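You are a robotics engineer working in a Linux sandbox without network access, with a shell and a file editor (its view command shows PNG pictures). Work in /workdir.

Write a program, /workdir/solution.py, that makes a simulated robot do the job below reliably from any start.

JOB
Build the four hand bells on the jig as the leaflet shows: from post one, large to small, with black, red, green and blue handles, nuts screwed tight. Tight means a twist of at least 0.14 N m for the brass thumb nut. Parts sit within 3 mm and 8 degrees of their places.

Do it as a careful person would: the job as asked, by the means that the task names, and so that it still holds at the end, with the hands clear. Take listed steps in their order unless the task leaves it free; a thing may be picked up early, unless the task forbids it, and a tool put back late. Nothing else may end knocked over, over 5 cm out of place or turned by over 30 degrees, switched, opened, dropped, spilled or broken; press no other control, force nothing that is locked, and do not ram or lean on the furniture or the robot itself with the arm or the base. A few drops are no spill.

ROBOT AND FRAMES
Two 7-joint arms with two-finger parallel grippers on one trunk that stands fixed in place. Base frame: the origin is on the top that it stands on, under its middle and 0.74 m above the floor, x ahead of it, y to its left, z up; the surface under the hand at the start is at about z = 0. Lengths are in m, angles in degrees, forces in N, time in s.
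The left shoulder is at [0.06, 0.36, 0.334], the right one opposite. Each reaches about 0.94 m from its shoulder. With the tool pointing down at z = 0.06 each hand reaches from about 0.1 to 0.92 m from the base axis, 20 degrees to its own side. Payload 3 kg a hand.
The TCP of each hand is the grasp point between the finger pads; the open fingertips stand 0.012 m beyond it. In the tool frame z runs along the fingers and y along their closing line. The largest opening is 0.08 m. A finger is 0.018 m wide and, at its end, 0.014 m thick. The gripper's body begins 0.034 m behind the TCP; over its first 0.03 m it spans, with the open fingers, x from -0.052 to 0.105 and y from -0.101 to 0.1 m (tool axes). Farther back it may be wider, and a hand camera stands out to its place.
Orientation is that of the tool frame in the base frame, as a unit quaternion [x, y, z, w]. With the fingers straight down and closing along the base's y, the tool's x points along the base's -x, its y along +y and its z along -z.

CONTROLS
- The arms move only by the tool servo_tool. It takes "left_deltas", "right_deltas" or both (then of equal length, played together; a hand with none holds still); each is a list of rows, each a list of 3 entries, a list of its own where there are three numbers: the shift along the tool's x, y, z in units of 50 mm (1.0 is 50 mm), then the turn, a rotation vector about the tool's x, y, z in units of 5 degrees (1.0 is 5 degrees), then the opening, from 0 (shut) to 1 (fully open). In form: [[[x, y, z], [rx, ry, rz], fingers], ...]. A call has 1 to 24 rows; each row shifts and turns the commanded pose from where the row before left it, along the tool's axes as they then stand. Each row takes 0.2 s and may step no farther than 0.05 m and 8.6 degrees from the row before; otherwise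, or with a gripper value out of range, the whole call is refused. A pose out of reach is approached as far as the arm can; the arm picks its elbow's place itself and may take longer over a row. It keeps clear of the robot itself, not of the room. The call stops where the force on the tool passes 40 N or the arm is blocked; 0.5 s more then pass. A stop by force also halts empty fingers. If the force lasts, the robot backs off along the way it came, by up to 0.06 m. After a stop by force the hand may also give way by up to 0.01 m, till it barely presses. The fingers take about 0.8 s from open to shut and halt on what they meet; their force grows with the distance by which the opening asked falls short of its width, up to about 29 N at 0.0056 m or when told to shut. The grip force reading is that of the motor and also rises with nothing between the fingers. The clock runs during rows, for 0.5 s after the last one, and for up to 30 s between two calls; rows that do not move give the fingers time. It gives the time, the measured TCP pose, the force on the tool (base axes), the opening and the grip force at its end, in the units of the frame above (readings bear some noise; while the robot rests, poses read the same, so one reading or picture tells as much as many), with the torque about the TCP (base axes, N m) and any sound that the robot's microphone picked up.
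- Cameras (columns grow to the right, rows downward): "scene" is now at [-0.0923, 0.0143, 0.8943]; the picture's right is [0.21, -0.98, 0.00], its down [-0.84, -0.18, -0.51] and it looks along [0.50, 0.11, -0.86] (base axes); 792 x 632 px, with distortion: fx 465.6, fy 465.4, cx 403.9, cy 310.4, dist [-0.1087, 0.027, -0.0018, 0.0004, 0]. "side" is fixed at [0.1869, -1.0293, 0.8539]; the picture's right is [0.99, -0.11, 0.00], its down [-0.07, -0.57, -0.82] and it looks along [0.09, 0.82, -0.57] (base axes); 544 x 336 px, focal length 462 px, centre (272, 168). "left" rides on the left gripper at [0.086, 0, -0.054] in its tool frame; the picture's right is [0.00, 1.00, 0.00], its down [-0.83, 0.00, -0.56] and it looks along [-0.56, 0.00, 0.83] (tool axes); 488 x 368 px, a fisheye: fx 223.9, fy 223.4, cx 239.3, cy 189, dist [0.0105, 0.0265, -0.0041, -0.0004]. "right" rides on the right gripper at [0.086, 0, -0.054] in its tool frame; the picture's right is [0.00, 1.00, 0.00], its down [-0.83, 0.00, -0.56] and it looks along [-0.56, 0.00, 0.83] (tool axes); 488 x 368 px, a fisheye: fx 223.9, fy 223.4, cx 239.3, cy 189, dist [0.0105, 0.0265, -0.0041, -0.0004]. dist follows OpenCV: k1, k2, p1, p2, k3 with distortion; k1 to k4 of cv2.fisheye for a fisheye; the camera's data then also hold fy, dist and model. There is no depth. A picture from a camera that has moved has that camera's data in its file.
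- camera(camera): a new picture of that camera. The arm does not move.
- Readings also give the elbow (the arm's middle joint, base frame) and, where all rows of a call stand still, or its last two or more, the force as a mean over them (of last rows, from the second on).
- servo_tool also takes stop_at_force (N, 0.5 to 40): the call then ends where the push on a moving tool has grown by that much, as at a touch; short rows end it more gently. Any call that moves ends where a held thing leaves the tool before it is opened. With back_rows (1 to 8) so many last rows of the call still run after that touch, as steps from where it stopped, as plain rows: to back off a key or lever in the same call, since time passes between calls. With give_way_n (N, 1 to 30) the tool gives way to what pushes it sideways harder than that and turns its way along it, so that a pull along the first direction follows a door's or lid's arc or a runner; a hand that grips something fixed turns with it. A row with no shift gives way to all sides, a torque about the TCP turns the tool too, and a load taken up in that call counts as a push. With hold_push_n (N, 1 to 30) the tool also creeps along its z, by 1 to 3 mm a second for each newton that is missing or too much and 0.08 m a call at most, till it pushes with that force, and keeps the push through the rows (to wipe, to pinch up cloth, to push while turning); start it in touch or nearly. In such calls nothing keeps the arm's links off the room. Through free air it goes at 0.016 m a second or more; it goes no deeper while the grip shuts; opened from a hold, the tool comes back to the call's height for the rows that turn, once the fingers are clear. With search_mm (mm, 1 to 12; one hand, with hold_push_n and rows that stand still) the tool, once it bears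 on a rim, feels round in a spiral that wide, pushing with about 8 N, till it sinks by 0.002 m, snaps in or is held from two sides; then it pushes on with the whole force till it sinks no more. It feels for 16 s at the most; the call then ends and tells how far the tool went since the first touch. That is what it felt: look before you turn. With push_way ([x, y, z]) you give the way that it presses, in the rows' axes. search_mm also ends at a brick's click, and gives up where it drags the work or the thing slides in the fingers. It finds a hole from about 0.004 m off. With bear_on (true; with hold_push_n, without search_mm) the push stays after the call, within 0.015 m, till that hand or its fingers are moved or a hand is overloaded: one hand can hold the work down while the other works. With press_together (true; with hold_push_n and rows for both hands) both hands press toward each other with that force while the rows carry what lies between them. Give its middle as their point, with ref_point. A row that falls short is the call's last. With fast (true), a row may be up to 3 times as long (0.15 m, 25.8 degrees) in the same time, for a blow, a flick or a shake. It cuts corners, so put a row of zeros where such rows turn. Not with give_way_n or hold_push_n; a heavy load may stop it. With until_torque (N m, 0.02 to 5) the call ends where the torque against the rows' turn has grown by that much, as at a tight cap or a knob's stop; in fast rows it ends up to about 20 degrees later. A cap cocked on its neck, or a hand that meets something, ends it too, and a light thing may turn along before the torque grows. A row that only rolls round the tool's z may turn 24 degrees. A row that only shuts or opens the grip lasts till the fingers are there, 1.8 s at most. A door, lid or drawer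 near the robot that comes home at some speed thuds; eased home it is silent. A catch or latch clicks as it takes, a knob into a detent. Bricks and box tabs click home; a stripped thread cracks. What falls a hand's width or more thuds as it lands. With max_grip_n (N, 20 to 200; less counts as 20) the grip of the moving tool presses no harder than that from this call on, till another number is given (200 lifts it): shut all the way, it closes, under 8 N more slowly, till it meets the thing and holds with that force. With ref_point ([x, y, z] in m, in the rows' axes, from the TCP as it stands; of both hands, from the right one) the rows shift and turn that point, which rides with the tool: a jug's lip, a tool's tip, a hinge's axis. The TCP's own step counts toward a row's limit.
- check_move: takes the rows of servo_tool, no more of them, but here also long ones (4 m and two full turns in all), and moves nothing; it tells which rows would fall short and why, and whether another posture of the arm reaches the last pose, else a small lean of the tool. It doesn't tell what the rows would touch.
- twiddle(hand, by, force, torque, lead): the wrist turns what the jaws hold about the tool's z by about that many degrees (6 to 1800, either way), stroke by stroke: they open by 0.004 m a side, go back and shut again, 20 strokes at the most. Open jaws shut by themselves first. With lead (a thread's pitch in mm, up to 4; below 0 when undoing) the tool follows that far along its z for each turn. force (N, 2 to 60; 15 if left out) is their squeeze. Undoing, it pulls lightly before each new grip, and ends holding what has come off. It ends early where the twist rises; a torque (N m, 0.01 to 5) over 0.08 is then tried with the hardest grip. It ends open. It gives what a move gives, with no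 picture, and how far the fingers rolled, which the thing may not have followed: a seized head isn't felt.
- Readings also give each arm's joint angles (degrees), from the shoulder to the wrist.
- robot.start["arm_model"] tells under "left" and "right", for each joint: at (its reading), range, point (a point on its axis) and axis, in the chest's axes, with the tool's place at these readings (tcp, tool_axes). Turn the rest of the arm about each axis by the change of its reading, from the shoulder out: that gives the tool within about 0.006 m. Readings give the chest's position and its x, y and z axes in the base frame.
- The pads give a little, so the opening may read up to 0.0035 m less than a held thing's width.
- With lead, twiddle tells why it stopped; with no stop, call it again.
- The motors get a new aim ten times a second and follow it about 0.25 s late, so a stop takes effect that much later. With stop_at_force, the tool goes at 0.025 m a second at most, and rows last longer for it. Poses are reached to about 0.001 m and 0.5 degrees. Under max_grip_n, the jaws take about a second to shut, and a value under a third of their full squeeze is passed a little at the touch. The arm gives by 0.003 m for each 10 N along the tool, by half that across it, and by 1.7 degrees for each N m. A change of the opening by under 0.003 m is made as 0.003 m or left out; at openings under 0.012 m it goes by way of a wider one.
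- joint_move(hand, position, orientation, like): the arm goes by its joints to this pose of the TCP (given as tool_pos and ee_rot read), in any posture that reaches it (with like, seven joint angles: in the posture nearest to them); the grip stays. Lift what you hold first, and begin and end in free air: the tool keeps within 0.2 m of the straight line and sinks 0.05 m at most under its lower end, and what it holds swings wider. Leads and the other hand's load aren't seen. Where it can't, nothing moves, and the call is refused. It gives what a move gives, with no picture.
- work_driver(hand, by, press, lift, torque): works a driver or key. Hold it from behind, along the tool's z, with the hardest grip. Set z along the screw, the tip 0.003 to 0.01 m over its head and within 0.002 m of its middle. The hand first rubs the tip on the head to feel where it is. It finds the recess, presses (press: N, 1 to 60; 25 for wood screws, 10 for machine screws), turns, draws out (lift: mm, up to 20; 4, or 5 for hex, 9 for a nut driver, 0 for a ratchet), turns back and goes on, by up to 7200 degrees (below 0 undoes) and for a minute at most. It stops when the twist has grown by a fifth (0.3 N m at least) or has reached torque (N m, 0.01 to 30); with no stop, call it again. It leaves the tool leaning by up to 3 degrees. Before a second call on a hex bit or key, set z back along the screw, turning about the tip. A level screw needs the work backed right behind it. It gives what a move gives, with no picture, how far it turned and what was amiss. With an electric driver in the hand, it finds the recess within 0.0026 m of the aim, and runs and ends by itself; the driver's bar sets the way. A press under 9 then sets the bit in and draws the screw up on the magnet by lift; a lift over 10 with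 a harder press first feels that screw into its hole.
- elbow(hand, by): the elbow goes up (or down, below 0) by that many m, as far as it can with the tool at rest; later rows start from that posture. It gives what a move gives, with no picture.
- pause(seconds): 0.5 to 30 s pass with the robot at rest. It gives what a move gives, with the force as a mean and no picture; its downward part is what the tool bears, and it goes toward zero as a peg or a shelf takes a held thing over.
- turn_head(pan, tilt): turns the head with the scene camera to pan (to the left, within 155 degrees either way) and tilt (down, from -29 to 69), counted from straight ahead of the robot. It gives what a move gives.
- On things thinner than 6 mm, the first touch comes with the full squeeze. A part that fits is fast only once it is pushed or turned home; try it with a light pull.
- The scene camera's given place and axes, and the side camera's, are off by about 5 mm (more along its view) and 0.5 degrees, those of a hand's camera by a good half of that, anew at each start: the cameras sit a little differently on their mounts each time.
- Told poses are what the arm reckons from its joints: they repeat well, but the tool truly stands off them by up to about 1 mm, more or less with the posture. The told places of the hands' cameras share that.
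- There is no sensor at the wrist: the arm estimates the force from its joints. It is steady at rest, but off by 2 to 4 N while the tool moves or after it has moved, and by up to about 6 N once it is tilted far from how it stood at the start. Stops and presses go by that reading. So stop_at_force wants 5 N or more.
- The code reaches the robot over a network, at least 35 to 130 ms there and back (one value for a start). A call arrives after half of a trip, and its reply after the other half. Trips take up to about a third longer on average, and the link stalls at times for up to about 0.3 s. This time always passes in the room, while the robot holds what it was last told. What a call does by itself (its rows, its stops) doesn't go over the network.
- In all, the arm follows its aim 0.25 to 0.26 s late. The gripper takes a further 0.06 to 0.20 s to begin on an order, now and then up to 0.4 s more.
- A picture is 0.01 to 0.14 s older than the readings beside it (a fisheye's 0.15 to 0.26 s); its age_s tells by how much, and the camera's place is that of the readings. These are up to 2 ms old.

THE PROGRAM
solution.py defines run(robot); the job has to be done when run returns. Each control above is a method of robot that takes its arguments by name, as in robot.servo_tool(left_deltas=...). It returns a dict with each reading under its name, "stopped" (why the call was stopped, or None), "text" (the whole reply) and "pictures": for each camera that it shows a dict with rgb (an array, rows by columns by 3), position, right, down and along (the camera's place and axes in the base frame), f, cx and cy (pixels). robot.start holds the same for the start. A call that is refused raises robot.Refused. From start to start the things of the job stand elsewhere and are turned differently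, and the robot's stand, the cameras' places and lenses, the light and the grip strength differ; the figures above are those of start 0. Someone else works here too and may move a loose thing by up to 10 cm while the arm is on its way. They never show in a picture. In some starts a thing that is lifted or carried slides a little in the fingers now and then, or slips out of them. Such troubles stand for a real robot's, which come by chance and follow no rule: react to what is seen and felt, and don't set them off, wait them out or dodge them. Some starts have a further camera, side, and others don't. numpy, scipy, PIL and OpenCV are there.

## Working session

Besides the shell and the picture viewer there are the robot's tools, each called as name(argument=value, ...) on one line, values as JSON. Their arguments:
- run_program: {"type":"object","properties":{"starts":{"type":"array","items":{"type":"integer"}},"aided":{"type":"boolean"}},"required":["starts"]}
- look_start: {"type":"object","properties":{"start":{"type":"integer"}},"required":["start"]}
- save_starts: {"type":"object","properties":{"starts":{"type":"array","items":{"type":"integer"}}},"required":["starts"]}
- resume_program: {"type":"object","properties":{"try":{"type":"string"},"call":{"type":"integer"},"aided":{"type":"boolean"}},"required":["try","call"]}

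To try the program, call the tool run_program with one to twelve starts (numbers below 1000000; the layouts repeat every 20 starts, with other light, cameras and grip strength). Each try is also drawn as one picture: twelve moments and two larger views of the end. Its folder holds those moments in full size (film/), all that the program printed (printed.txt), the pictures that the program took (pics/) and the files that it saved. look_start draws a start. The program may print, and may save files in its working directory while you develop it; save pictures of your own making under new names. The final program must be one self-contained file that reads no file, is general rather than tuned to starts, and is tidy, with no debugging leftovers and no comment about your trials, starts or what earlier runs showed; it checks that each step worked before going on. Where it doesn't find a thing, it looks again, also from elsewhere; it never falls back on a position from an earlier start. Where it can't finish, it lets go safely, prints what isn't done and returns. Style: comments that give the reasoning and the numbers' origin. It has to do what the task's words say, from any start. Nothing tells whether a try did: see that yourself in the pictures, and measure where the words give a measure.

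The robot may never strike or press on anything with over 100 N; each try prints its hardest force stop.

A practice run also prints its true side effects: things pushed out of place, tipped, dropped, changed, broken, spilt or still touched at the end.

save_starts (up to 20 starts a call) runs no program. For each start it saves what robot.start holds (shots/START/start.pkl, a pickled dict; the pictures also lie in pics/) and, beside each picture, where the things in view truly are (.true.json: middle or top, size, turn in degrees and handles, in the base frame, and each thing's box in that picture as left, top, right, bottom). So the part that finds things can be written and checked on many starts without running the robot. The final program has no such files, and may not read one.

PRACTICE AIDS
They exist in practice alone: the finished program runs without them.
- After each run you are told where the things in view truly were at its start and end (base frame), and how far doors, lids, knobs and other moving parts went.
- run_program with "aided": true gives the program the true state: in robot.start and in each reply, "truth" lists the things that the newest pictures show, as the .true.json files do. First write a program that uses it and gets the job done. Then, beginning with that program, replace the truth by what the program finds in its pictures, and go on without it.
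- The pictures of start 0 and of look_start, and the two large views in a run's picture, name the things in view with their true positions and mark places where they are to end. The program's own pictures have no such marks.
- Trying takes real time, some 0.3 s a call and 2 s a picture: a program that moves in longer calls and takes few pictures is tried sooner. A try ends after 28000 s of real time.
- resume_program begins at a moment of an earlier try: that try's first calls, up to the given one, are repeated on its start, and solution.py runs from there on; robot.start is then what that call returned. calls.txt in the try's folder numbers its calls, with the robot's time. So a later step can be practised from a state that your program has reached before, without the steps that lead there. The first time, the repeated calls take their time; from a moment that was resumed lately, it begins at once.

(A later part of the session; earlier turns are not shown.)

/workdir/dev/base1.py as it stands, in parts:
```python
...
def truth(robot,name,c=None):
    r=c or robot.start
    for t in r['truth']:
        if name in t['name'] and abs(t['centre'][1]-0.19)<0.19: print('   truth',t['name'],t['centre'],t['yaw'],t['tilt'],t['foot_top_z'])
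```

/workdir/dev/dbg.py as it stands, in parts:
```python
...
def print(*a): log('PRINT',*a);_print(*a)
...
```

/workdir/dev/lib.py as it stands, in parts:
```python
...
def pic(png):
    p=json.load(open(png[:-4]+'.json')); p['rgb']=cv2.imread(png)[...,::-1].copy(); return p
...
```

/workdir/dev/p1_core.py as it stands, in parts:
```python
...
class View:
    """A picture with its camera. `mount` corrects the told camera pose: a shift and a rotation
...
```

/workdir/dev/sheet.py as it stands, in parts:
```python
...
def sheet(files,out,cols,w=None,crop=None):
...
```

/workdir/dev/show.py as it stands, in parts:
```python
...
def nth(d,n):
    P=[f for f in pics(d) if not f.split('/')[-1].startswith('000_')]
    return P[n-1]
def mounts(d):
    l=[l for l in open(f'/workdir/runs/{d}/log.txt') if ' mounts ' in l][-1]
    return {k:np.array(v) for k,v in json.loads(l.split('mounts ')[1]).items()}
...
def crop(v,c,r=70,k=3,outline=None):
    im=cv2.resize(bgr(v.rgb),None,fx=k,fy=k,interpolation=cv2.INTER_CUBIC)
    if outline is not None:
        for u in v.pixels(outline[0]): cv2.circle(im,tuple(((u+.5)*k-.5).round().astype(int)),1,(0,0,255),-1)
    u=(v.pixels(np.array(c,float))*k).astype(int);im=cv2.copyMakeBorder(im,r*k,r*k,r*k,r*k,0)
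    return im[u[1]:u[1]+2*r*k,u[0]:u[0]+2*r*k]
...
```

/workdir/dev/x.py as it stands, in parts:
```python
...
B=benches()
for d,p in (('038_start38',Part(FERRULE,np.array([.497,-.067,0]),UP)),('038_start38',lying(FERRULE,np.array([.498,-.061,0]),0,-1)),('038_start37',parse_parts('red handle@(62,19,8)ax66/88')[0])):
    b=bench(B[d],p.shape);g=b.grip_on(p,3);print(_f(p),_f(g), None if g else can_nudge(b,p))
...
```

```bash
cd /workdir/dev; cat /workdir/runs/040_start38/log.txt | grep -av "STOP.*touch" | cut -c1-170 | head -90
```

```text
c7 p2 tray 0.5539
c7 p2 stock (324.0,-122.5,0.0) 0.0000 nut@(258.5,-96.5,6.0) nut@(258.5,-148.5,6.0) black handle@(305.5,-117.0,6.0) green handle@(376.5,-187.0,6.0) nut@(349.0,39.5,10.4)ax
c7 p2 sighted 0 ferrule@(493.0,-62.0,8.9)ax0/90
c11 p3 closely 1 ferrule@(493.0,-62.0,8.9)ax0/90 ferrule@(493.0,-60.5,8.9)ax0/90 0.5911
c11 p3 chosen ferrule@(493.0,-60.5,8.9)ax0/90 <r (493.7,-60.5,15.1) y0 p-12 o8 m39>
c18 p3 gap ferrule@(493.0,-60.5,8.9)ax0/90 0.0175 <r (493.7,-60.5,15.1) y0 p-12 o8 m39>
c19 p3 set_down <r (410.5,39.5,14.7) y40 p-10 o12 m136> ferrule@(410.2,39.3,9.7)ax40/92
c33 p5 tray 0.5612
c33 p5 stock (323.5,-122.5,0.0) 0.0000 nut@(258.5,-96.5,6.0) nut@(258.5,-148.5,6.0) black handle@(305.5,-117.5,6.0) nut@(349.0,40.0,10.4)ax-90/90 green handle@(376.0,-187
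c33 p5 sighted 0 ferrule@(411.8,38.5,0.0)
c33 p5 chosen ferrule@(411.8,38.5,0.0) <r (411.8,38.5,13.5) y15 p0 o12 m117>
c36 p5 hover <r (411.8,38.5,13.5) y15 p0 o12 m117>
c37 p6 recognise ferrule@(411.8,38.5,0.0) ferrule@(417.6,42.8,0.0) 0.3720 0.9643
c41 p6 gap ferrule@(417.6,42.8,0.0) 0.0197 <r (417.6,42.8,13.5) y15 p0 o12 m117>
c42 p6 pose <r (269.1,318.1,120.0) y135 p0 o12 m116>
c46 p7 aim 3 (269.4,317.8,147.0) (-0.7,0.1,0.0) 0.5137
c50 p7 peck 0 0 0 (0.1,1.3,-0.0) 0.0197
c54 p7 peck 1.4000 0 0 (0.1,1.1,0.1) 0.0197
c57 p7 peck -1.4000 0 0 (1.2,-0.5,-0.1) 0.0197
c61 p7 peck 0.6000 1.3000 0 (-1.4,0.1,-0.1) 0.0197
c64 p7 peck -0.6000 -1.3000 0 (1.6,1.0,-0.0) 0.0197
c67 p7 peck -0.6000 1.3000 0 (-0.2,-0.9,-0.3) 0.0197
c71 p7 peck 0.6000 -1.3000 0 (1.3,2.3,0.1) 0.0197
c74 p7 peck 2.9000 0 0 (-1.5,2.9,-0.2) 0.0197
c78 p7 peck -2.9000 0 0 (2.3,-1.8,-0.3) 0.0197
c81 p7 peck 2.1000 1.4000 0 (-2.3,0.8,-0.2) 0.0197
c85 p7 peck -2.1000 -1.4000 0 (3.5,0.2,-0.3) 0.0197
c89 p7 peck -2.1000 1.4000 0 (1.3,-2.3,-0.3) 0.0197
c93 p7 peck 2.1000 -1.4000 0 (0.4,3.4,-0.4) 0.0197
c96 p7 peck 0 0 0 (0.6,0.3,-0.5) 0.0197
c97 p7 PRINT Setback: the ferrule does not go in place
c98 p7 pose <r (269.0,317.8,120.0) y180 p0 o12 m94>
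c101 p8 aim 3 (269.4,317.8,147.0) (0.1,0.7,0.0) 0.5474
c104 p8 peck 0 0 0 (0.4,0.7,-0.5) 0.0197
c108 p8 peck 1.4000 0 0 (-1.5,0.7,-0.5) 0.0197
c112 p8 peck -1.4000 0 0 (2.1,0.5,-0.5) 0.0197
c115 p8 peck 0.6000 1.3000 0 (-0.4,-0.8,-0.7) 0.0197
c118 p8 peck -0.6000 -1.3000 0 (1.1,2.3,-0.7) 0.0197
c122 p8 peck -0.6000 1.3000 0 (1.6,-1.6,-0.7) 0.0194
c126 p8 peck 0.6000 -1.3000 0 (-0.5,1.8,-0.7) 0.0194
c129 p8 peck 2.9000 0 0 (-2.8,0.6,-0.5) 0.0194
c132 p8 peck -2.9000 0 0 (3.0,0.2,-0.8) 0.0194
c136 p8 peck 2.1000 1.4000 0 (-1.6,0.4,-0.8) 0.0194
c139 p8 peck -2.1000 -1.4000 0 (2.7,1.3,-0.8) 0.0194
c143 p8 peck -2.1000 1.4000 0 (2.7,-0.2,-0.8) 0.0194
c147 p8 peck 2.1000 -1.4000 0 (-2.3,1.4,-0.6) 0.0194
c151 p8 peck 0 0 0 (-0.0,0.8,-0.8) 0.0194
c152 p8 PRINT Setback: the ferrule does not go in place
c153 p8 pose <r (269.3,318.2,120.0) y105 p0 o12 m91>
c156 p9 aim 3 (269.4,317.8,147.0) (-0.7,0.4,0.0) 0.4971
c159 p9 peck 0 0 0 (0.4,0.8,-0.7) 0.0192
c162 p9 peck 1.4000 0 0 (-0.2,1.5,-0.8) 0.0192
c166 p9 peck -1.4000 0 0 (1.1,0.0,-1.0) 0.0192
c169 p9 peck 0.6000 1.3000 0 (-1.5,0.4,-1.0) 0.0192
c172 p9 peck -0.6000 -1.3000 0 (1.6,0.6,-1.0) 0.0192
c175 p9 peck -0.6000 1.3000 0 (-0.9,-0.6,-1.1) 0.0192
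c178 p9 peck 0.6000 -1.3000 0 (1.3,1.5,-0.7) 0.0192
c182 p9 peck 2.9000 0 0 (-0.3,4.1,-1.2) 0.0189
c185 p9 peck -2.9000 0 0 (1.3,-2.3,-1.4) 0.0189
c188 p9 peck 2.1000 1.4000 0 (-1.5,2.6,-1.3) 0.0189
c191 p9 peck -2.1000 -1.4000 0 (2.1,-0.4,-1.2) 0.0189
c194 p9 peck -2.1000 1.4000 0 (-0.6,-1.7,-1.4) 0.0189
c198 p9 peck 2.1000 -1.4000 0 (1.5,3.1,-1.0) 0.0189
c201 p9 peck 0 0 0 (0.0,0.5,-1.3) 0.0189
c202 p9 PRINT Setback: the ferrule does not go in place
c213 p10 recognise ferrule@(269.4,317.8,75.0) ferrule@(268.9,317.4,75.0) 0.4563 0.0000
c217 p11 recognise ferrule@(269.4,317.8,75.0) ferrule@(268.6,318.1,75.0) 0.4018 0.0000
c227 p13 tray 0.5563
c227 p13 stock (323.5,-122.5,0.0) 0.0000 nut@(258.5,-96.5,6.0) nut@(258.5,-148.5,6.0) nut@(349.0,39.5,10.4)ax-90/90 black handle@(305.5,-117.5,6.0) green handle@(375.5,-1
c227 p13 sighted 0 ferrule@(412.0,44.0,0.0)
c227 p13 chosen ferrule@(412.0,44.0,0.0) <r (412.0,44.0,13.5) y15 p0 o12 m117>
c230 p13 hover <r (412.0,44.0,13.5) y15 p0 o12 m117>
c231 p14 recognise ferrule@(412.0,44.0,0.0) ferrule@(416.0,47.0,0.0) 0.3561 0.9538
c235 p14 gap ferrule@(416.0,47.0,0.0) 0.0175 <r (416.0,47.0,13.5) y15 p0 o12 m117>
c236 p14 pose <r (268.9,318.3,120.0) y135 p0 o12 m56>
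c240 p15 aim 3 (269.4,317.8,147.0) (-0.5,0.6,0.0) 0.5168
c241 p15 cpu 25.1127
```

View /workdir/runs/040_start38/film.png

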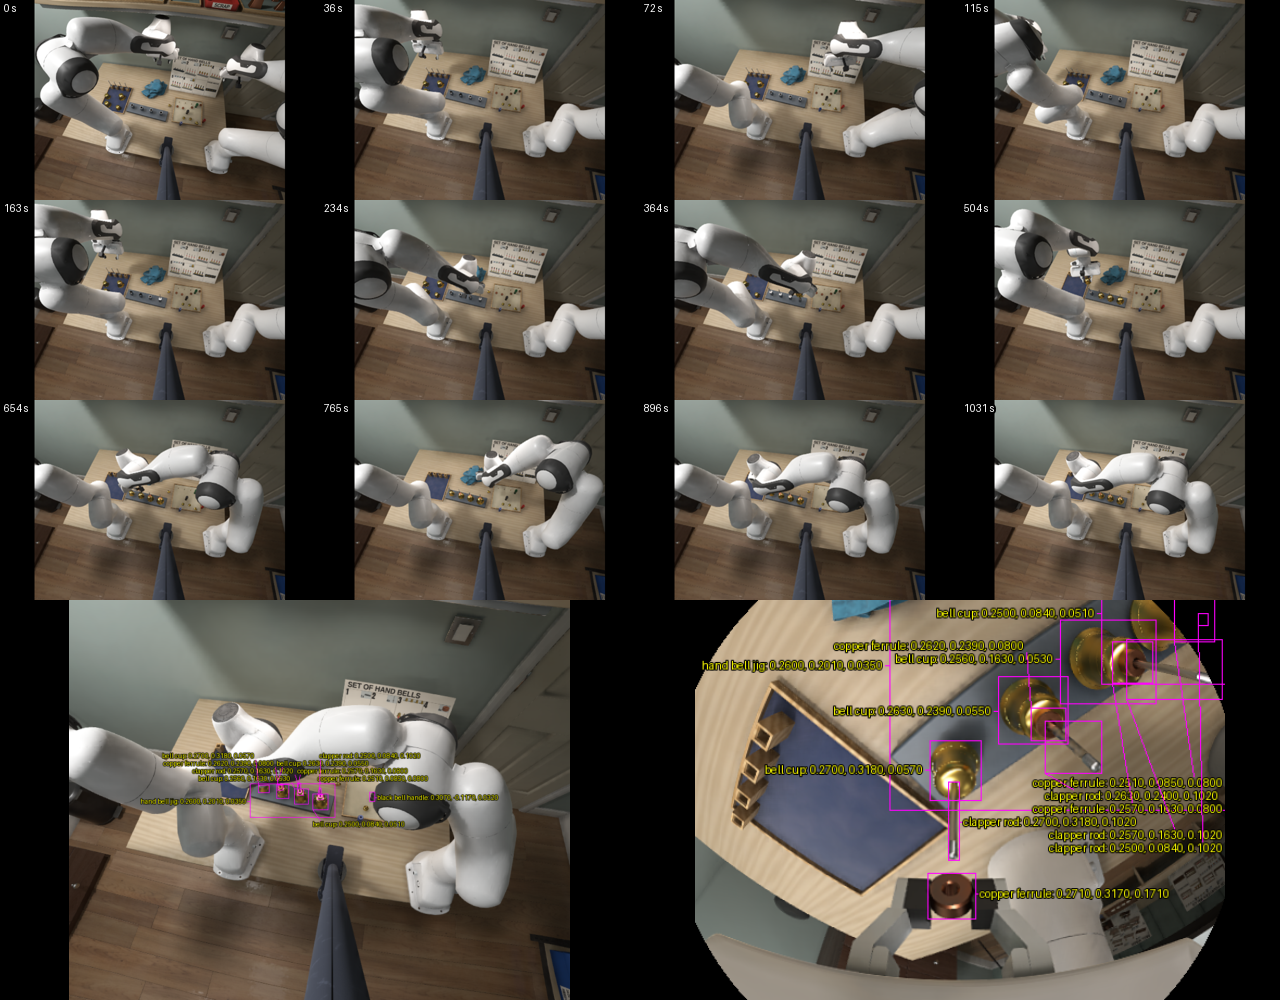

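```bash
cd /workdir/dev; cat show.py | head -40; ls /workdir/runs/040_start38/pics | head -50 | tr '\n' ' '; python - <<'E'
import json
for l in open('/workdir/runs/040_start38/truth.jsonl'):
    n,t=json.loads(l)
    for x in t:
        if 'ferrule' in x['name'] and x.get('middle',[0,0,0])[0]>0.3: print(n,x['name'],x.get('middle'),x.get('size'),{k:v for k,v in x.items() if k not in('name','middle','size','box')})
E
```

```text
import sys,glob
from lib import *
def pics(d): return sorted(glob.glob(f'/workdir/runs/{d}/pics/*.png'),key=lambda f:(int(f.split('/')[-1].split('_')[0]),f))
def nth(d,n):
    P=[f for f in pics(d) if not f.split('/')[-1].startswith('000_')]
    return P[n-1]
def mounts(d):
    l=[l for l in open(f'/workdir/runs/{d}/log.txt') if ' mounts ' in l][-1]
    return {k:np.array(v) for k,v in json.loads(l.split('mounts ')[1]).items()}
def view(d,n):
    f=nth(d,n);side=f[:-4].split('_')[-1]
    return View(pic(f),mounts(d).get(side,np.zeros(6)))
def crop(v,c,r=70,k=3,outline=None):
    im=cv2.resize(bgr(v.rgb),None,fx=k,fy=k,interpolation=cv2.INTER_CUBIC)
    if outline is not None:
        for u in v.pixels(outline[0]): cv2.circle(im,tuple(((u+.5)*k-.5).round().astype(int)),1,(0,0,255),-1)
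    u=(v.pixels(np.array(c,float))*k).astype(int);im=cv2.copyMakeBorder(im,r*k,r*k,r*k,r*k,0)
    return im[u[1]:u[1]+2*r*k,u[0]:u[0]+2*r*k]
if __name__=='__main__':
    ims=[]
    for n in sys.argv[2:]:
        im=cv2.imread(nth(sys.argv[1],int(n)));cv2.putText(im,n,(5,20),0,0.7,(0,255,255),2);ims.append(im)
    sheet(ims,'a.png',3,488)
522_right.json 522_right.png 526_right.json 526_right.png 530_right.json 530_right.png 549_right.json 549_right.png 553_right.json 553_right.png 557_right.json 557_right.png 567_right.json 567_right.png 623_right.json 623_right.png 680_right.json 680_right.png 738_right.json 738_right.png 742_right.json 742_right.png 749_right.json 749_right.png 753_right.json 753_right.png 757_right.json 757_right.png 766_right.json 766_right.png 
```

```bash
cd /workdir/dev; cat p4_see.py
```

```text
# ------------------------------------------------------------------------------ finding things

CLUTTER_CELL = 0.02
FAIR_FIT = 0.3  # a true part scores 0.45 to 0.65 in Matcher, and a chance likeness about half of that
SEARCH_HALF = 0.2  # parts are looked for this far around the middle of an overview

score_of = itemgetter(1)  # of a pair (thing, score)


def ramp(values, low, high):
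    return np.clip((values - low) / (high - low), 0, 1)


def likeness(view, colour):
    """How much each pixel looks like a material, from 0 to 1. The bounds lie midway between the
    material's tint (see View.tint) and that of whatever on the table looks most like it."""
    if colour not in view.likenesses:
        red, blue, light = np.moveaxis(view.tint, 2, 0)

        def close_to(red_there, blue_there, reach):
            return ramp(np.hypot(red - red_there, blue - blue_there), reach, reach / 2)

        rule = {
            "wood": lambda: ramp(red - blue, -0.09, -0.03) * ramp(abs(red), 0.3, 0.2),
            "jig": lambda: close_to(-0.17, 0.25, 0.13) * ramp(light, -1.0, -0.8),
            "felt": lambda: close_to(-0.22, 0.5, 0.25),
            "card": lambda: close_to(-0.06, 0.055, 0.07),
            "brass": lambda: ramp(-blue - 0.8 * abs(red - 0.02), 0.08, 0.24),
            "copper": lambda: ramp(red + 0.5 * np.minimum(blue + 0.1, 0), 0.12, 0.22) * ramp(red, 0.55, 0.45),
            "steel": lambda: close_to(-0.08, 0.16, 0.2) * ramp(blue - red, 0.07, 0.15),
            # The lamp's glare on a handle's top turns black to grey and red to pink.
            "black": lambda: ramp(light, -0.35, -0.75) * close_to(-0.07, 0.1, 0.22),
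            "red": lambda: ramp(red + np.minimum(blue + 0.05, 0), 0.25, 0.4),
            "green": lambda: ramp(-red, 0.22, 0.36) * ramp(-blue, -0.1, 0),
            "blue": lambda: ramp(blue, 0.3, 0.45) * ramp(-red, 0.05, 0.15),
        }[colour]
        view.likenesses[colour] = (rule() * view.clear).astype(np.float32)
    return view.likenesses[colour]


def find_frame(view, colour, size, z, around, reach):
    """The rectangle that has the most of a colour inside and wood around it, or None. The bar is
    low, since the robot's own shoulder can hide half of a tray from the head."""
    pitch = 4 * MM
    grid = level_grid(at(around, z), reach + 0.2, pitch)
    coloured, wooden = (view.sample(likeness(view, name), grid) for name in (colour, "wood"))
    coloured *= grid[..., 0] > STAND_FRONT
    offsets = level_grid(np.zeros(3), 0.2, pitch)
    best, frame = 0.2, None
    for yaw in range(-90, 90, 2):
        beyond = np.maximum(abs(offsets @ heading(yaw)) - size[0] / 2, abs(offsets @ heading(yaw + 90)) - size[1] / 2)
        inside, outside = (cv2.matchTemplate(image, np.float32(mask / mask.sum()), cv2.TM_CCORR) for image, mask in (
            (coloured, beyond < -RIM_WIDTH), (1 + wooden - coloured, (beyond > -RIM_WIDTH) & (beyond < 0.012))))
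        _, score, _, (column, row) = cv2.minMaxLoc(inside * outside)
        if score > best:
            best, frame = score, Frame(at(grid[row + len(offsets) // 2, column + len(offsets) // 2], 0), yaw, *size)
    return frame


def refit_frame(views, frame, outline, reach):
    """Moves and turns a frame till its outline lies on the edges. Also returns their strength."""
    coarse, fine = (np.arange(-4, 4.1, 1), reach, 1.5 * MM), (np.arange(-0.6, 0.61, 0.2), 1.5 * MM, 0.5 * MM)
    for turns, half, pitch in (coarse, fine):
        shifts = level_grid(np.zeros(3), half, pitch).reshape(-1, 3)
        strength = np.array([np.mean([edge_strength(view, outline(replace(frame, yaw=frame.yaw + turn)), shifts)
                                      for view in views], 0) for turn in turns])
        turn, shift = np.unravel_index(strength.argmax(), strength.shape)
        frame = replace(frame, centre=frame.centre + shifts[shift], yaw=frame.yaw + turns[turn])
    return frame, strength.max()


def digit_contrast(view, jig):
    """How much the four places of the digits stand out on the long side of the jig that faces a view."""
    side = np.sign((view.eye - jig.centre) @ heading(jig.yaw + 90))

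    def light(along):
        spots = [jig.point(along + a * MM, side * jig.width / 2, z * MM) for a in range(-4, 5) for z in range(5, 15)]
        return view.sample(view.tint[..., 2].copy(), np.array(spots)).mean()

    places = (np.arange(4) - 1.5) * POST_SPACING
    return np.median([light(place) - (light(place - 0.015) + light(place + 0.015)) / 2 for place in places])


def find_tray(views, colour, size, fittings, around):
    """A tray near a place, with its length toward the end that has the fittings, and the strength
    of its edges."""
    roughs = [rough for view in views if (rough := find_frame(view, colour, size, TRAY_FLOOR, around, 0.15))]
    if not roughs:
        return None, 0.0
    # The trays are nearly square, so only the edges tell their length from their width.
    tray, strength = max((refit_frame(views, replace(rough, yaw=rough.yaw + turn), tray_outline, 9 * MM)
                          for rough in roughs for turn in (0, 90)), key=score_of)

    def floor_showing(frame):
        spots = np.array([circle(frame.point(*place, TRAY_FLOOR + 4 * MM), 1.5 * MM, 8)[0] for place in fittings])
        return np.median(np.mean([view.sample(likeness(view, colour), spots) for view in views], (0, 2)))

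    return min(tray, tray.reversed(), key=floor_showing), strength


def find_clutter(view, fixtures):
    """Cells of the table (middle and height) that are covered by something large. One picture tells
    no heights, so a patch that runs on to the wall is taken to slope up from its near edge like the
    leaflet, and any other to rise as steeply from all sides, like the heaped cloth."""
    pitch = 4 * MM
    # Nearer than x = 0.38 the robot's own arms fill the head's picture, and beyond 0.7 the wall does.
    grid = level_grid(np.array([0.38 + 0.8, 0.15, 0]), 0.8, pitch)[:, :round(0.32 / pitch)]
    bare = np.maximum(likeness(view, "wood"), likeness(view, "card") * (view.tint[..., 2] > 0.1))
    covered = view.sample(view.clear - bare, grid) > 0.5
    for fixture in fixtures:
        covered &= ~fixture.holds(grid, 0.015)
    # Small parts drop out, and then the gaps that pale paper leaves are filled.
    for operation, size in ((cv2.MORPH_CLOSE, 0.012), (cv2.MORPH_OPEN, 0.05), (cv2.MORPH_CLOSE, 0.08)):
        covered = cv2.morphologyEx(np.uint8(covered), operation, disc(size / pitch))
    leaflet = np.minimum(LEAFLET_SLOPE * np.cumsum(covered, 1) * pitch, LEAFLET_TOP) * covered * covered[:, -1:]
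    heap = np.minimum(LEAFLET_SLOPE * ndimage.distance_transform_edt(covered) * pitch, CLOTH_TOP)
    # The head sees the leaflet's top up to 0.05 to the side of where it is.
    beside = ndimage.maximum_filter1d(leaflet, round(0.1 / pitch), axis=0)
    heights = np.where(beside > CLOTH_TOP, beside, np.maximum(leaflet, heap))
    step = round(CLUTTER_CELL / pitch)
    cells = np.dstack([grid[..., :2], heights])[::step, ::step]
    return cells[cells[..., 2] > 0]


def fit_standing(views, shape, base, reach):
    """A part standing near `base`, and the strength of its edges."""
    shift, strength = fit_shift([(view, shape.outline(view, base)) for view in views], reach)
    return Part(shape, base + shift, UP), strength


def silhouette(part, eye, origin, half, pitch):
    """The part's mask on the level grid around `origin`, as cast from a camera's place."""
    hoops = part.hoops()
    flat = eye + (hoops - eye) * (eye[2] - origin[2]) / (eye[2] - hoops[..., 2:])
    cells = ((flat - origin)[..., :2] / pitch + half) * 16
    mask = np.zeros((2 * half + 1, 2 * half + 1), np.uint8)
    for pair in zip(cells, cells[1:]):
        cv2.fillConvexPoly(mask, cv2.convexHull(np.vstack(pair).round().astype(np.int32)), 1, shift=4)
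    return mask.astype(np.float32)


def lying(shape, middle, floor, yaw, lean=0):
    """A part on its side on a flat floor, or with its top raised by `lean` from there."""
    axis = heading(yaw) + math.tan(math.radians(lean) - shape.dip) * UP
    part = Part(shape, middle - shape.height / 2 * UP, UP).turned_to(axis)
    return part.moved((floor - part.hoops()[..., 2].min()) * UP)


def disc(diameter):
    size = 2 * round(diameter / 2) + 1
    return cv2.getStructuringElement(cv2.MORPH_ELLIPSE, (size, size))


def colour_map(view, colour, grid):
    """A colour's likeness on a level grid, with gaps of up to 6 mm (highlights, bores) filled in."""
    pitch = grid[0, 1, 0] - grid[0, 0, 0]
    return cv2.morphologyEx(view.sample(likeness(view, colour), grid), cv2.MORPH_CLOSE, disc(6 * MM / pitch))


def edge_layers(slope_x, slope_y, weight):
    """Edges as vectors at twice their angle. The product of two such is positive where the edges
    run alike, whichever side is the lighter, and averages to nothing over a pattern."""
    doubled = ((slope_x + 1j * slope_y) ** 2).sum(2)
    doubled *= weight / (abs(doubled) + 1e-12)
    return doubled.real, doubled.imag


def evidence(view, colour, grid):
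    """A view's colour and edges on a level grid. What is hidden counts as half coloured."""
    clear = view.sample(view.clear, grid)
    slopes = np.stack([view.sample(slopes, grid) for slopes in view.slopes], -1)
    along_x, along_y = ((slopes * step[:, :, None]).sum(3) for step in np.gradient(view.pixels(grid), axis=(1, 0)))
    sharpness = np.tanh(np.linalg.norm(slopes, axis=(2, 3)) / 0.3) * clear
    coloured = colour_map(view, colour, grid) + (1 - clear) / 2
    return np.float32(np.dstack([coloured, *edge_layers(along_x, along_y, sharpness)]))


def template(inside, pitch):
    """Weights for `evidence` that score a silhouette: half by the colour's share inside it less that
    in a 3 mm band around it, and half by the edges along its rim. A perfect fit would score 1."""
    band = cv2.dilate(inside, disc(6 * MM / pitch)) - inside
    along_y, along_x = np.gradient(inside[..., None], axis=(0, 1))
    rim = np.hypot(along_x, along_y)[..., 0]
    coloured = inside / inside.sum() - band / band.sum()
    return np.float32(np.dstack([coloured, *edge_layers(along_x, along_y, rim / rim.sum())]) / 2)


class Matcher:
    """Scores poses of a part near `first`, each at its best level shift of up to `reach`."""

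    def __init__(self, views, first, reach):
        size = max(first.shape.height, 2 * first.shape.radius)
        self.views, self.origin = views, first.middle
        self.pitch = 1 * MM if size > 0.03 else 0.5 * MM
        self.half, self.slack = round((0.8 * size + 0.01) / self.pitch), round(reach / self.pitch)
        grid = level_grid(self.origin, (self.half + self.slack) * self.pitch, self.pitch)
        self.layers = [evidence(view, first.shape.colour, grid) for view in views]

    def scores(self, part):
        """The fit at each shift."""
        masks = (silhouette(part, view.eye, self.origin, self.half, self.pitch) for view in self.views)
        return np.mean([cv2.matchTemplate(layers, template(mask, self.pitch), cv2.TM_CCORR)
                        for layers, mask in zip(self.layers, masks)], 0)

    def best(self, parts):
        """The best of several poses and its fit."""
        results = []
        for part in parts:
            part = part.moved(at(self.origin - part.middle, 0))
            _, fit, _, (column, row) = cv2.minMaxLoc(self.scores(part))
            results.append((part.moved(np.array([column - self.slack, row - self.slack, 0]) * self.pitch), fit))
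        return max(results, key=score_of)


def fit_lying(views, guess, floor):
    """The way of lying on the floor near a guess that fits best, and that fit."""
    part = guess
    for turns, reach in ((range(0, 360, 20), 10 * MM), (range(-12, 13, 2), 3 * MM)):
        poses = [lying(part.shape, part.middle, floor, bearing(part.axis) + turn) for turn in turns]
        part, fit = Matcher(views, poses[0], reach).best(poses)
    return part, fit


def fit_propped(views, part):
    """Tilts, turns and raises a part for as long as it fits better: it may lean on something."""
    fit = 0.0
    for step in (1, 0.5, 0.25):
        matcher, gained = Matcher(views, part, 8 * MM), True
        while gained:
            across = unit(np.cross(part.axis, UP + 0.01))
            tilts = min(0.3, 0.015 / part.shape.height) * step * np.array([across, np.cross(across, part.axis)])
            near = [part.turned_to(part.axis + tilt) for tilt in (*tilts, *-tilts)]
            near += [part.moved(sign * step * 6 * MM * UP) for sign in (-1, 1)]
            # Its lowest point is somewhere between the table and the highest thing that it can lie on.
            near = [pose for pose in near if -3 * MM < pose.hoops()[..., 2].min() < HOLDER_TOP]
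            best, best_fit = matcher.best([part, *near])
            part, fit, gained = best, best_fit, best_fit > fit + 0.002
    return part, fit


def fit_flat(views, guess, table):
    """The pose on the flat floor near a guess that fits best, standing or lying, and its fit."""
    for _ in range(2):
        floor = table.floor_under(guess.middle)
        results = [fit_lying(views, guess, floor)]
        if guess.shape is not FALLEN_ROD:
            standing = Part(guess.shape, at(guess.middle, floor), UP)
            results.append(Matcher(views, standing, 10 * MM).best([standing]))
        guess, fit = max(results, key=score_of)
        # Near a rim, the guess may have been on the wrong side of it.
        if table.floor_under(guess.middle) == floor:
            return guess, fit
    return guess, 0.0


def fit_pose(views, guess, table, thorough):
    """The pose of a part near a guess, and its fit. A thorough fit also tries poses that lean on
    something, and takes one if it is clearly better than any on the flat floor."""
    flat, fit = fit_flat(views, guess, table)
    if not thorough or fit > 2 * FAIR_FIT or (fit < 0.4 * FAIR_FIT and guess.upright):
        return flat, fit
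    floor = table.floor_under(flat.middle)
    side = fit_lying(views, flat, floor)[0]
    starts = [Part(flat.shape, at(flat.middle, floor), UP) if guess.upright else guess]
    starts += [lying(flat.shape, side.middle, floor, bearing(side.axis) + turn, lean)
               for turn, lean in ((0, 0), (0, 22), (180, 0))]
    propped, propped_fit = max((fit_propped(views, start) for start in starts), key=score_of)
    flat, fit = max((flat, fit), fit_flat(views, propped, table), key=score_of)
    return (propped, propped_fit) if propped_fit > fit + 0.06 and not propped.upright else (flat, fit)


def peaks(score, grid, least, spacing):
    """The points of a grid where a score peaks, the highest first."""
    top = (score > least) & (score == ndimage.maximum_filter(score, round(spacing / (grid[0, 1, 0] - grid[0, 0, 0]))))
    return grid[top][np.argsort(-score[top])][:24]


def colour_spots(views, shape, z, centre):
    """Places where the views agree on about as much of a part's colour as the part has."""
    pitch = 1.5 * MM
    grid = level_grid(at(centre, z), SEARCH_HALF, pitch)
    amount = sum(colour_map(view, shape.colour, grid) for view in views)
    amount /= np.maximum(1, sum(view.sample(view.clear, grid) for view in views))
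    # A surround that has the colour too marks something larger than the part.
    near, around = (cv2.GaussianBlur(amount, (0, 0), share * shape.radius / pitch) for share in (0.6, 2))
    return peaks(near - around, grid, 0.25, 2 * shape.radius)


def bore_spots(views, z, centre):
    """Places where the views agree on a dark hole in a lighter ring. That finds a standing
    ferrule even where its top mirrors the lamp and shows no colour."""
    grid = level_grid(at(centre, z), SEARCH_HALF, 1 * MM)
    depths = []
    for view in views:
        light = cv2.GaussianBlur(view.sample(view.tint[..., 2].copy(), grid), (0, 0), 1)
        ring = np.zeros((13, 13), np.uint8)
        cv2.circle(ring, (6, 6), 6, 1)
        depths.append(np.where(view.sample(view.clear, grid) > 0.5, cv2.erode(light, ring) - light, np.nan))
    return peaks(np.nan_to_num(np.fmin.reduce(depths)), grid, 0.08, 0.016)


def least_fit(shape):
    """A true part's fit is above this, and a false one's below. Thin steel shows least."""
    return 0.8 * FAIR_FIT if shape is FALLEN_ROD else FAIR_FIT


def distinct(found, table):
    """The parts with a fair fit, the best first and one for each place. A piece of a large part can
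    pass for a ferrule, so those have the last claim."""
    parts = []
    for part, fit in sorted(found, key=lambda result: (result[0].shape is FERRULE, -result[1])):
        if fit > least_fit(part.shape) and table.admits(part) and not any(map(part.overlaps, parts)):
            parts.append(part)
    return parts


def fit_cups(views, cups, spots, table):
    """Shares these cups out among places so that they fit best; returns each with its fit. A standing
    cup's skirt mirrors the felt, so only its dome has colour, and only edges tell its size."""
    fits = []
    for spot in spots:
        row = [fit_standing(views, shape, spot, 7 * MM) for shape in cups]
        if max(map(score_of, row)) <= 0.6:
            row = [fit_pose(views, Part(shape, spot, UP), table, True) for shape in cups]
        fits.append(row)
    strengths = np.array([[fit for _, fit in row] for row in fits]).reshape(-1, len(cups))
    return [fits[row][column] for row, column in zip(*linear_sum_assignment(-strengths))]


def fit_ferrules(views, spots):
    """Yields the standing ferrules at these bores, each with its fit. Handles have a bore too, and a
    nut's knurls can look like one, so the top has to be coppery or glaring."""
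    for spot in spots:
        part, strength = fit_standing(views, FERRULE, spot, 3 * MM)
        top = circle(part.top, 6 * MM)[0]
        others = max(np.mean([view.sample(likeness(view, other.colour), top) for view in views])
                     for other in (NUT, *HANDLES))
        coppery = max(view.sample(np.maximum(likeness(view, "copper"), ramp(view.tint[..., 2], 0.2, 0.4)), top).mean()
                      for view in views)
        if strength > 0.4 and others < 0.25 < coppery:
            yield part, strength


def find_parts(views, shapes, wanted, centre, table):
    """The loose parts of these shapes around a place, the clearest first. `table` is the Bench."""
    found = []

    def places(spots):
        return [at(spot, table.floor_under(spot)) for spot in spots if table.is_open(spot)]

    def settled(shape, spot):
        return any(part.shape is shape and apart(spot, part.middle) <= 0.012 and fit >= 1.3 * FAIR_FIT
                   for part, fit in found)

    if cups := [shape for shape in CUPS if shape in shapes]:
        found += fit_cups(views, cups, places(colour_spots(views, cups[-1], 0.035, centre)), table)
    if FERRULE in shapes:
        found += fit_ferrules(views, places(bore_spots(views, 0.014, centre)))
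    # The views agree on a part at its own height: a handle may be standing or lying.
    for shape, z in [(NUT, 0.015), *product(HANDLES, (0.015, 0.045)), (FERRULE, 0.015)]:
        if shape in shapes:
            for spot in places(colour_spots(views, shape, z, centre)):
                if not settled(shape, spot):
                    found.append(fit_pose(views, Part(shape, spot, UP), table, shape is wanted))
    return distinct(found, table)


def socket_covered(views, top):
    """Whether a rod's collar covers the socket of a post or holder. An empty socket has under a
    quarter of the table's brightness, and a collar over a half."""
    light = np.mean([view.sample(view.tint[..., 2].copy(), circle(top, 3 * MM, 12)[0]) for view in views])
    return light > math.log(0.38)


def find_rods(views, tray):
    """The rods that stand in the tray's holders."""
    rods = [fit_standing(views, ROD, tray.point(*place, HOLDER_TOP), 4 * MM)[0] for place in HOLDERS]
    return [rod for rod in rods if socket_covered(views, rod.base)
            and fit_shift([(view, shaft_outline(view, rod.top, 0.05)) for view in views], 1 * MM)[1] > 0.22]


def find_fallen_rods(views, table):
    """The rods that lie about or lean on something, the clearest first. Two views agree on so thin a
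    thing only at its true height, so each view is searched alone, and its offers are fitted in both."""
    yaws, found = np.arange(0, 360, 5), []
    for view, lean in product(views, (0, 25, 50)):
        poses = [lying(FALLEN_ROD, view.eye, TRAY_FLOOR, yaw, lean) for yaw in yaws]
        matcher = Matcher([view], poses[0], SEARCH_HALF)
        scores = np.array([matcher.scores(pose) for pose in poses])
        # The best direction at each place rides along as the grid's third entry.
        grid = np.dstack([level_grid(view.eye, SEARCH_HALF, matcher.pitch)[..., :2], yaws[scores.argmax(0)]])
        for *spot, yaw in peaks(scores.max(0), grid, 0.7 * FAIR_FIT, 0.04)[:3]:
            if table.is_open(spot := at(spot, 0)):
                found.append(fit_pose(views, lying(FALLEN_ROD, spot, table.floor_under(spot), yaw, lean), table, True))
    return distinct(found, table)


def fit_shank(view, base):
    """Where the shank of a held, hanging rod ends, near `base`, and how it is turned."""
    ahead = bearing(base - view.eye)
    offsets = np.array(list(product(np.arange(-3, 3.1, 1), np.arange(-1.5, 1.6, 0.3), np.arange(-6, 6.1, 0.4)))) * MM
    shifts = offsets @ [heading(ahead), heading(ahead + 90), UP]
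    yaws = np.arange(0, 90, 3)
    strength = np.array([edge_strength(view, shank_outline(view, base, yaw), shifts) for yaw in yaws])
    yaw, shift = np.unravel_index(strength.argmax(), strength.shape)
    return base + shifts[shift], yaws[yaw]


def fit_tip(view, parts, tip):
    """The shift from `tip` to where a view shows the tip of a rod that carries these parts, and the
    strength of the edges. All of the parts together are not misled by a highlight; but the rod may
    lean a little, so the last millimetre is left to what lies nearest to its tip. Two sightings of
    a rod differ by a few millimetres at most, so edges farther off are likely to be mirror images."""
    outlines = [part.shape.outline(view, at(tip, part.base[2])) for part in parts[1:] or parts]
    shaft = shaft_outline(view, tip, ROD_TIP - (parts[-1].top[2] if len(parts) > 1 else CUP_TOP))
    shift, strength = fit_shift([(view, joined(*outlines, shaft))], 5 * MM, doubt=0.1)
    nearest = outlines[-1], shaft, shaft_outline(view, tip, 8 * MM)
    return shift + fit_shift([(view, (points + shift, tangents)) for points, tangents in nearest], 1 * MM)[0], strength


def recognise(view, part, reach):
    """The standing part as a close view shows it, up to `reach` from where it is expected, or None."""
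    seen, strength = fit_standing([view], part.shape, part.base, reach)
    if part.shape is ROD:
        log("recognise", part, seen, strength)
        return seen if socket_covered([view], seen.base) and strength > 0.25 else None
    crown = seen.base + 0.8 * part.shape.height * UP
    share = view.sample(likeness(view, part.shape.colour), level_grid(crown, 0.5 * part.shape.radius, 1 * MM)).mean()
    log("recognise", part, seen, strength, share)
    # Bright metal may mirror away its colour, but then its edges are sharp.
    return seen if strength > 0.3 and (share > 0.25 or (part.shape is FERRULE and strength > 0.6)) else None
```

```bash
cd /workdir/dev; python - <<'E'
from show import *
d='040_start38'
ims=[]
for n,c in ((4,(.415,.042,.008)),(5,(.415,.042,.008)),(6,(.415,.042,.008)),(12,(.415,.042,.008)),(13,(.415,.042,.008)),(14,(.415,.042,.008))):
    v=View(pic(nth(d,n)),mounts('038_start38')['right'])
    im=crop(v,c,40,5);cv2.putText(im,str(n),(5,20),0,0.7,(0,255,255),2);ims.append(im)
for n in (7,9,15):
    im=cv2.imread(nth(d,n))[200:330,175:305];im=cv2.resize(im,(400,400),interpolation=cv2.INTER_CUBIC);cv2.putText(im,str(n),(5,20),0,0.7,(0,255,255),2);ims.append(im)
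sheet(ims,'a.png',3,400)
E
ls /workdir/runs/040_start38; grep -ah " gap " /workdir/runs/03[4578]_*/log.txt | grep -av "ax" | awk '{n=$4; if ($5 ~ /@/) {n=$4" "$5; g=$6} else g=$5; sub(/@.*/,"",n); print n,g}' | sort | uniq -c | awk '{printf "%s; ",$0} END{print ""}' | sed 's/  */ /g'
```

```text
calls.txt
film
film.png
log.txt
pics
printed.txt
solution.py
truth.jsonl
 2 black handle 0.0203; 3 black handle 0.0205; 2 black handle 0.0208; 1 black handle 0.0209; 1 black handle 0.0210; 1 black handle 0.0212; 2 black handle 0.0213; 1 black handle 0.0215; 1 black handle 0.0217; 2 black handle 0.0218; 1 black handle 0.0219; 1 black handle 0.0220; 2 blue handle 0.0204; 2 blue handle 0.0205; 1 blue handle 0.0209; 1 blue handle 0.0210; 2 blue handle 0.0211; 1 blue handle 0.0212; 1 blue handle 0.0213; 1 blue handle 0.0215; 1 blue handle 0.0216; 1 blue handle 0.0218; 2 blue handle 0.0220; 1 blue handle 0.0221; 1 ferrule 0.0000; 4 ferrule 0.0175; 8 ferrule 0.0176; 2 ferrule 0.0177; 7 ferrule 0.0178; 2 ferrule 0.0179; 3 ferrule 0.0180; 2 ferrule 0.0181; 2 ferrule 0.0182; 3 ferrule 0.0183; 3 ferrule 0.0184; 2 ferrule 0.0185; 4 ferrule 0.0186; 10 ferrule 0.0187; 7 ferrule 0.0188; 8 ferrule 0.0189; 1 ferrule 0.0190; 1 ferrule 0.0192; 4 green handle 0.0204; 3 green handle 0.0205; 3 green handle 0.0211; 1 green handle 0.0212; 1 green handle 0.0213; 2 green handle 0.0214; 2 green handle 0.0216; 1 green handle 0.0217; 3 green handle 0.0218; 1 green handle 0.0220; 1 large cup 0.0372; 1 large cup 0.0374; 2 large cup 0.0376; 2 large cup 0.0378; 1 large cup 0.0379; 1 large cup 0.0380; 2 large cup 0.0382; 2 large cup 0.0384; 1 large cup 0.0386; 2 large cup 0.0389; 2 large cup 0.0392; 1 largest cup 0.0386; 1 largest cup 0.0387; 1 largest cup 0.0393; 3 largest cup 0.0396; 1 largest cup 0.0397; 3 largest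 cup 0.0399; 1 largest cup 0.0400; 1 largest cup 0.0406; 1 largest cup 0.0409; 1 largest cup 0.0410; 1 largest cup 0.0412; 1 largest cup 0.0414; 1 largest cup 0.0418; 1 nut 0.0193; 3 nut 0.0194; 4 nut 0.0195; 4 nut 0.0196; 5 nut 0.0197; 6 nut 0.0198; 6 nut 0.0199; 10 nut 0.0200; 4 nut 0.0201; 20 nut 0.0202; 1 nut 0.0203; 2 nut 0.0204; 1 nut 0.0205; 1 red handle 0.0201; 3 red handle 0.0204; 2 red handle 0.0205; 1 red handle 0.0207; 3 red handle 0.0208; 1 red handle 0.0209; 1 red handle 0.0212; 1 red handle 0.0213; 3 red handle 0.0218; 1 red handle 0.0220; 1 red handle 0.0221; 1 rod 0.0043; 2 rod 0.0044; 2 rod 0.0045; 12 rod 0.0046; 12 rod 0.0047; 31 rod 0.0048; 6 rod 0.0049; 2 rod 0.0050; 2 small cup 0.0349; 1 small cup 0.0351; 1 small cup 0.0352; 1 small cup 0.0357; 1 small cup 0.0360; 2 small cup 0.0361; 1 small cup 0.0362; 3 small cup 0.0363; 1 small cup 0.0364; 1 small cup 0.0366; 2 small cup 0.0367; 1 small cup 0.0368; 2 smallest cup 0.0330; 1 smallest cup 0.0331; 2 smallest cup 0.0337; 4 smallest cup 0.0338; 3 smallest cup 0.0339; 1 smallest cup 0.0340; 1 smallest cup 0.0341; 1 smallest cup 0.0342; 2 smallest cup 0.0344; 1 smallest cup 0.0347; 
```

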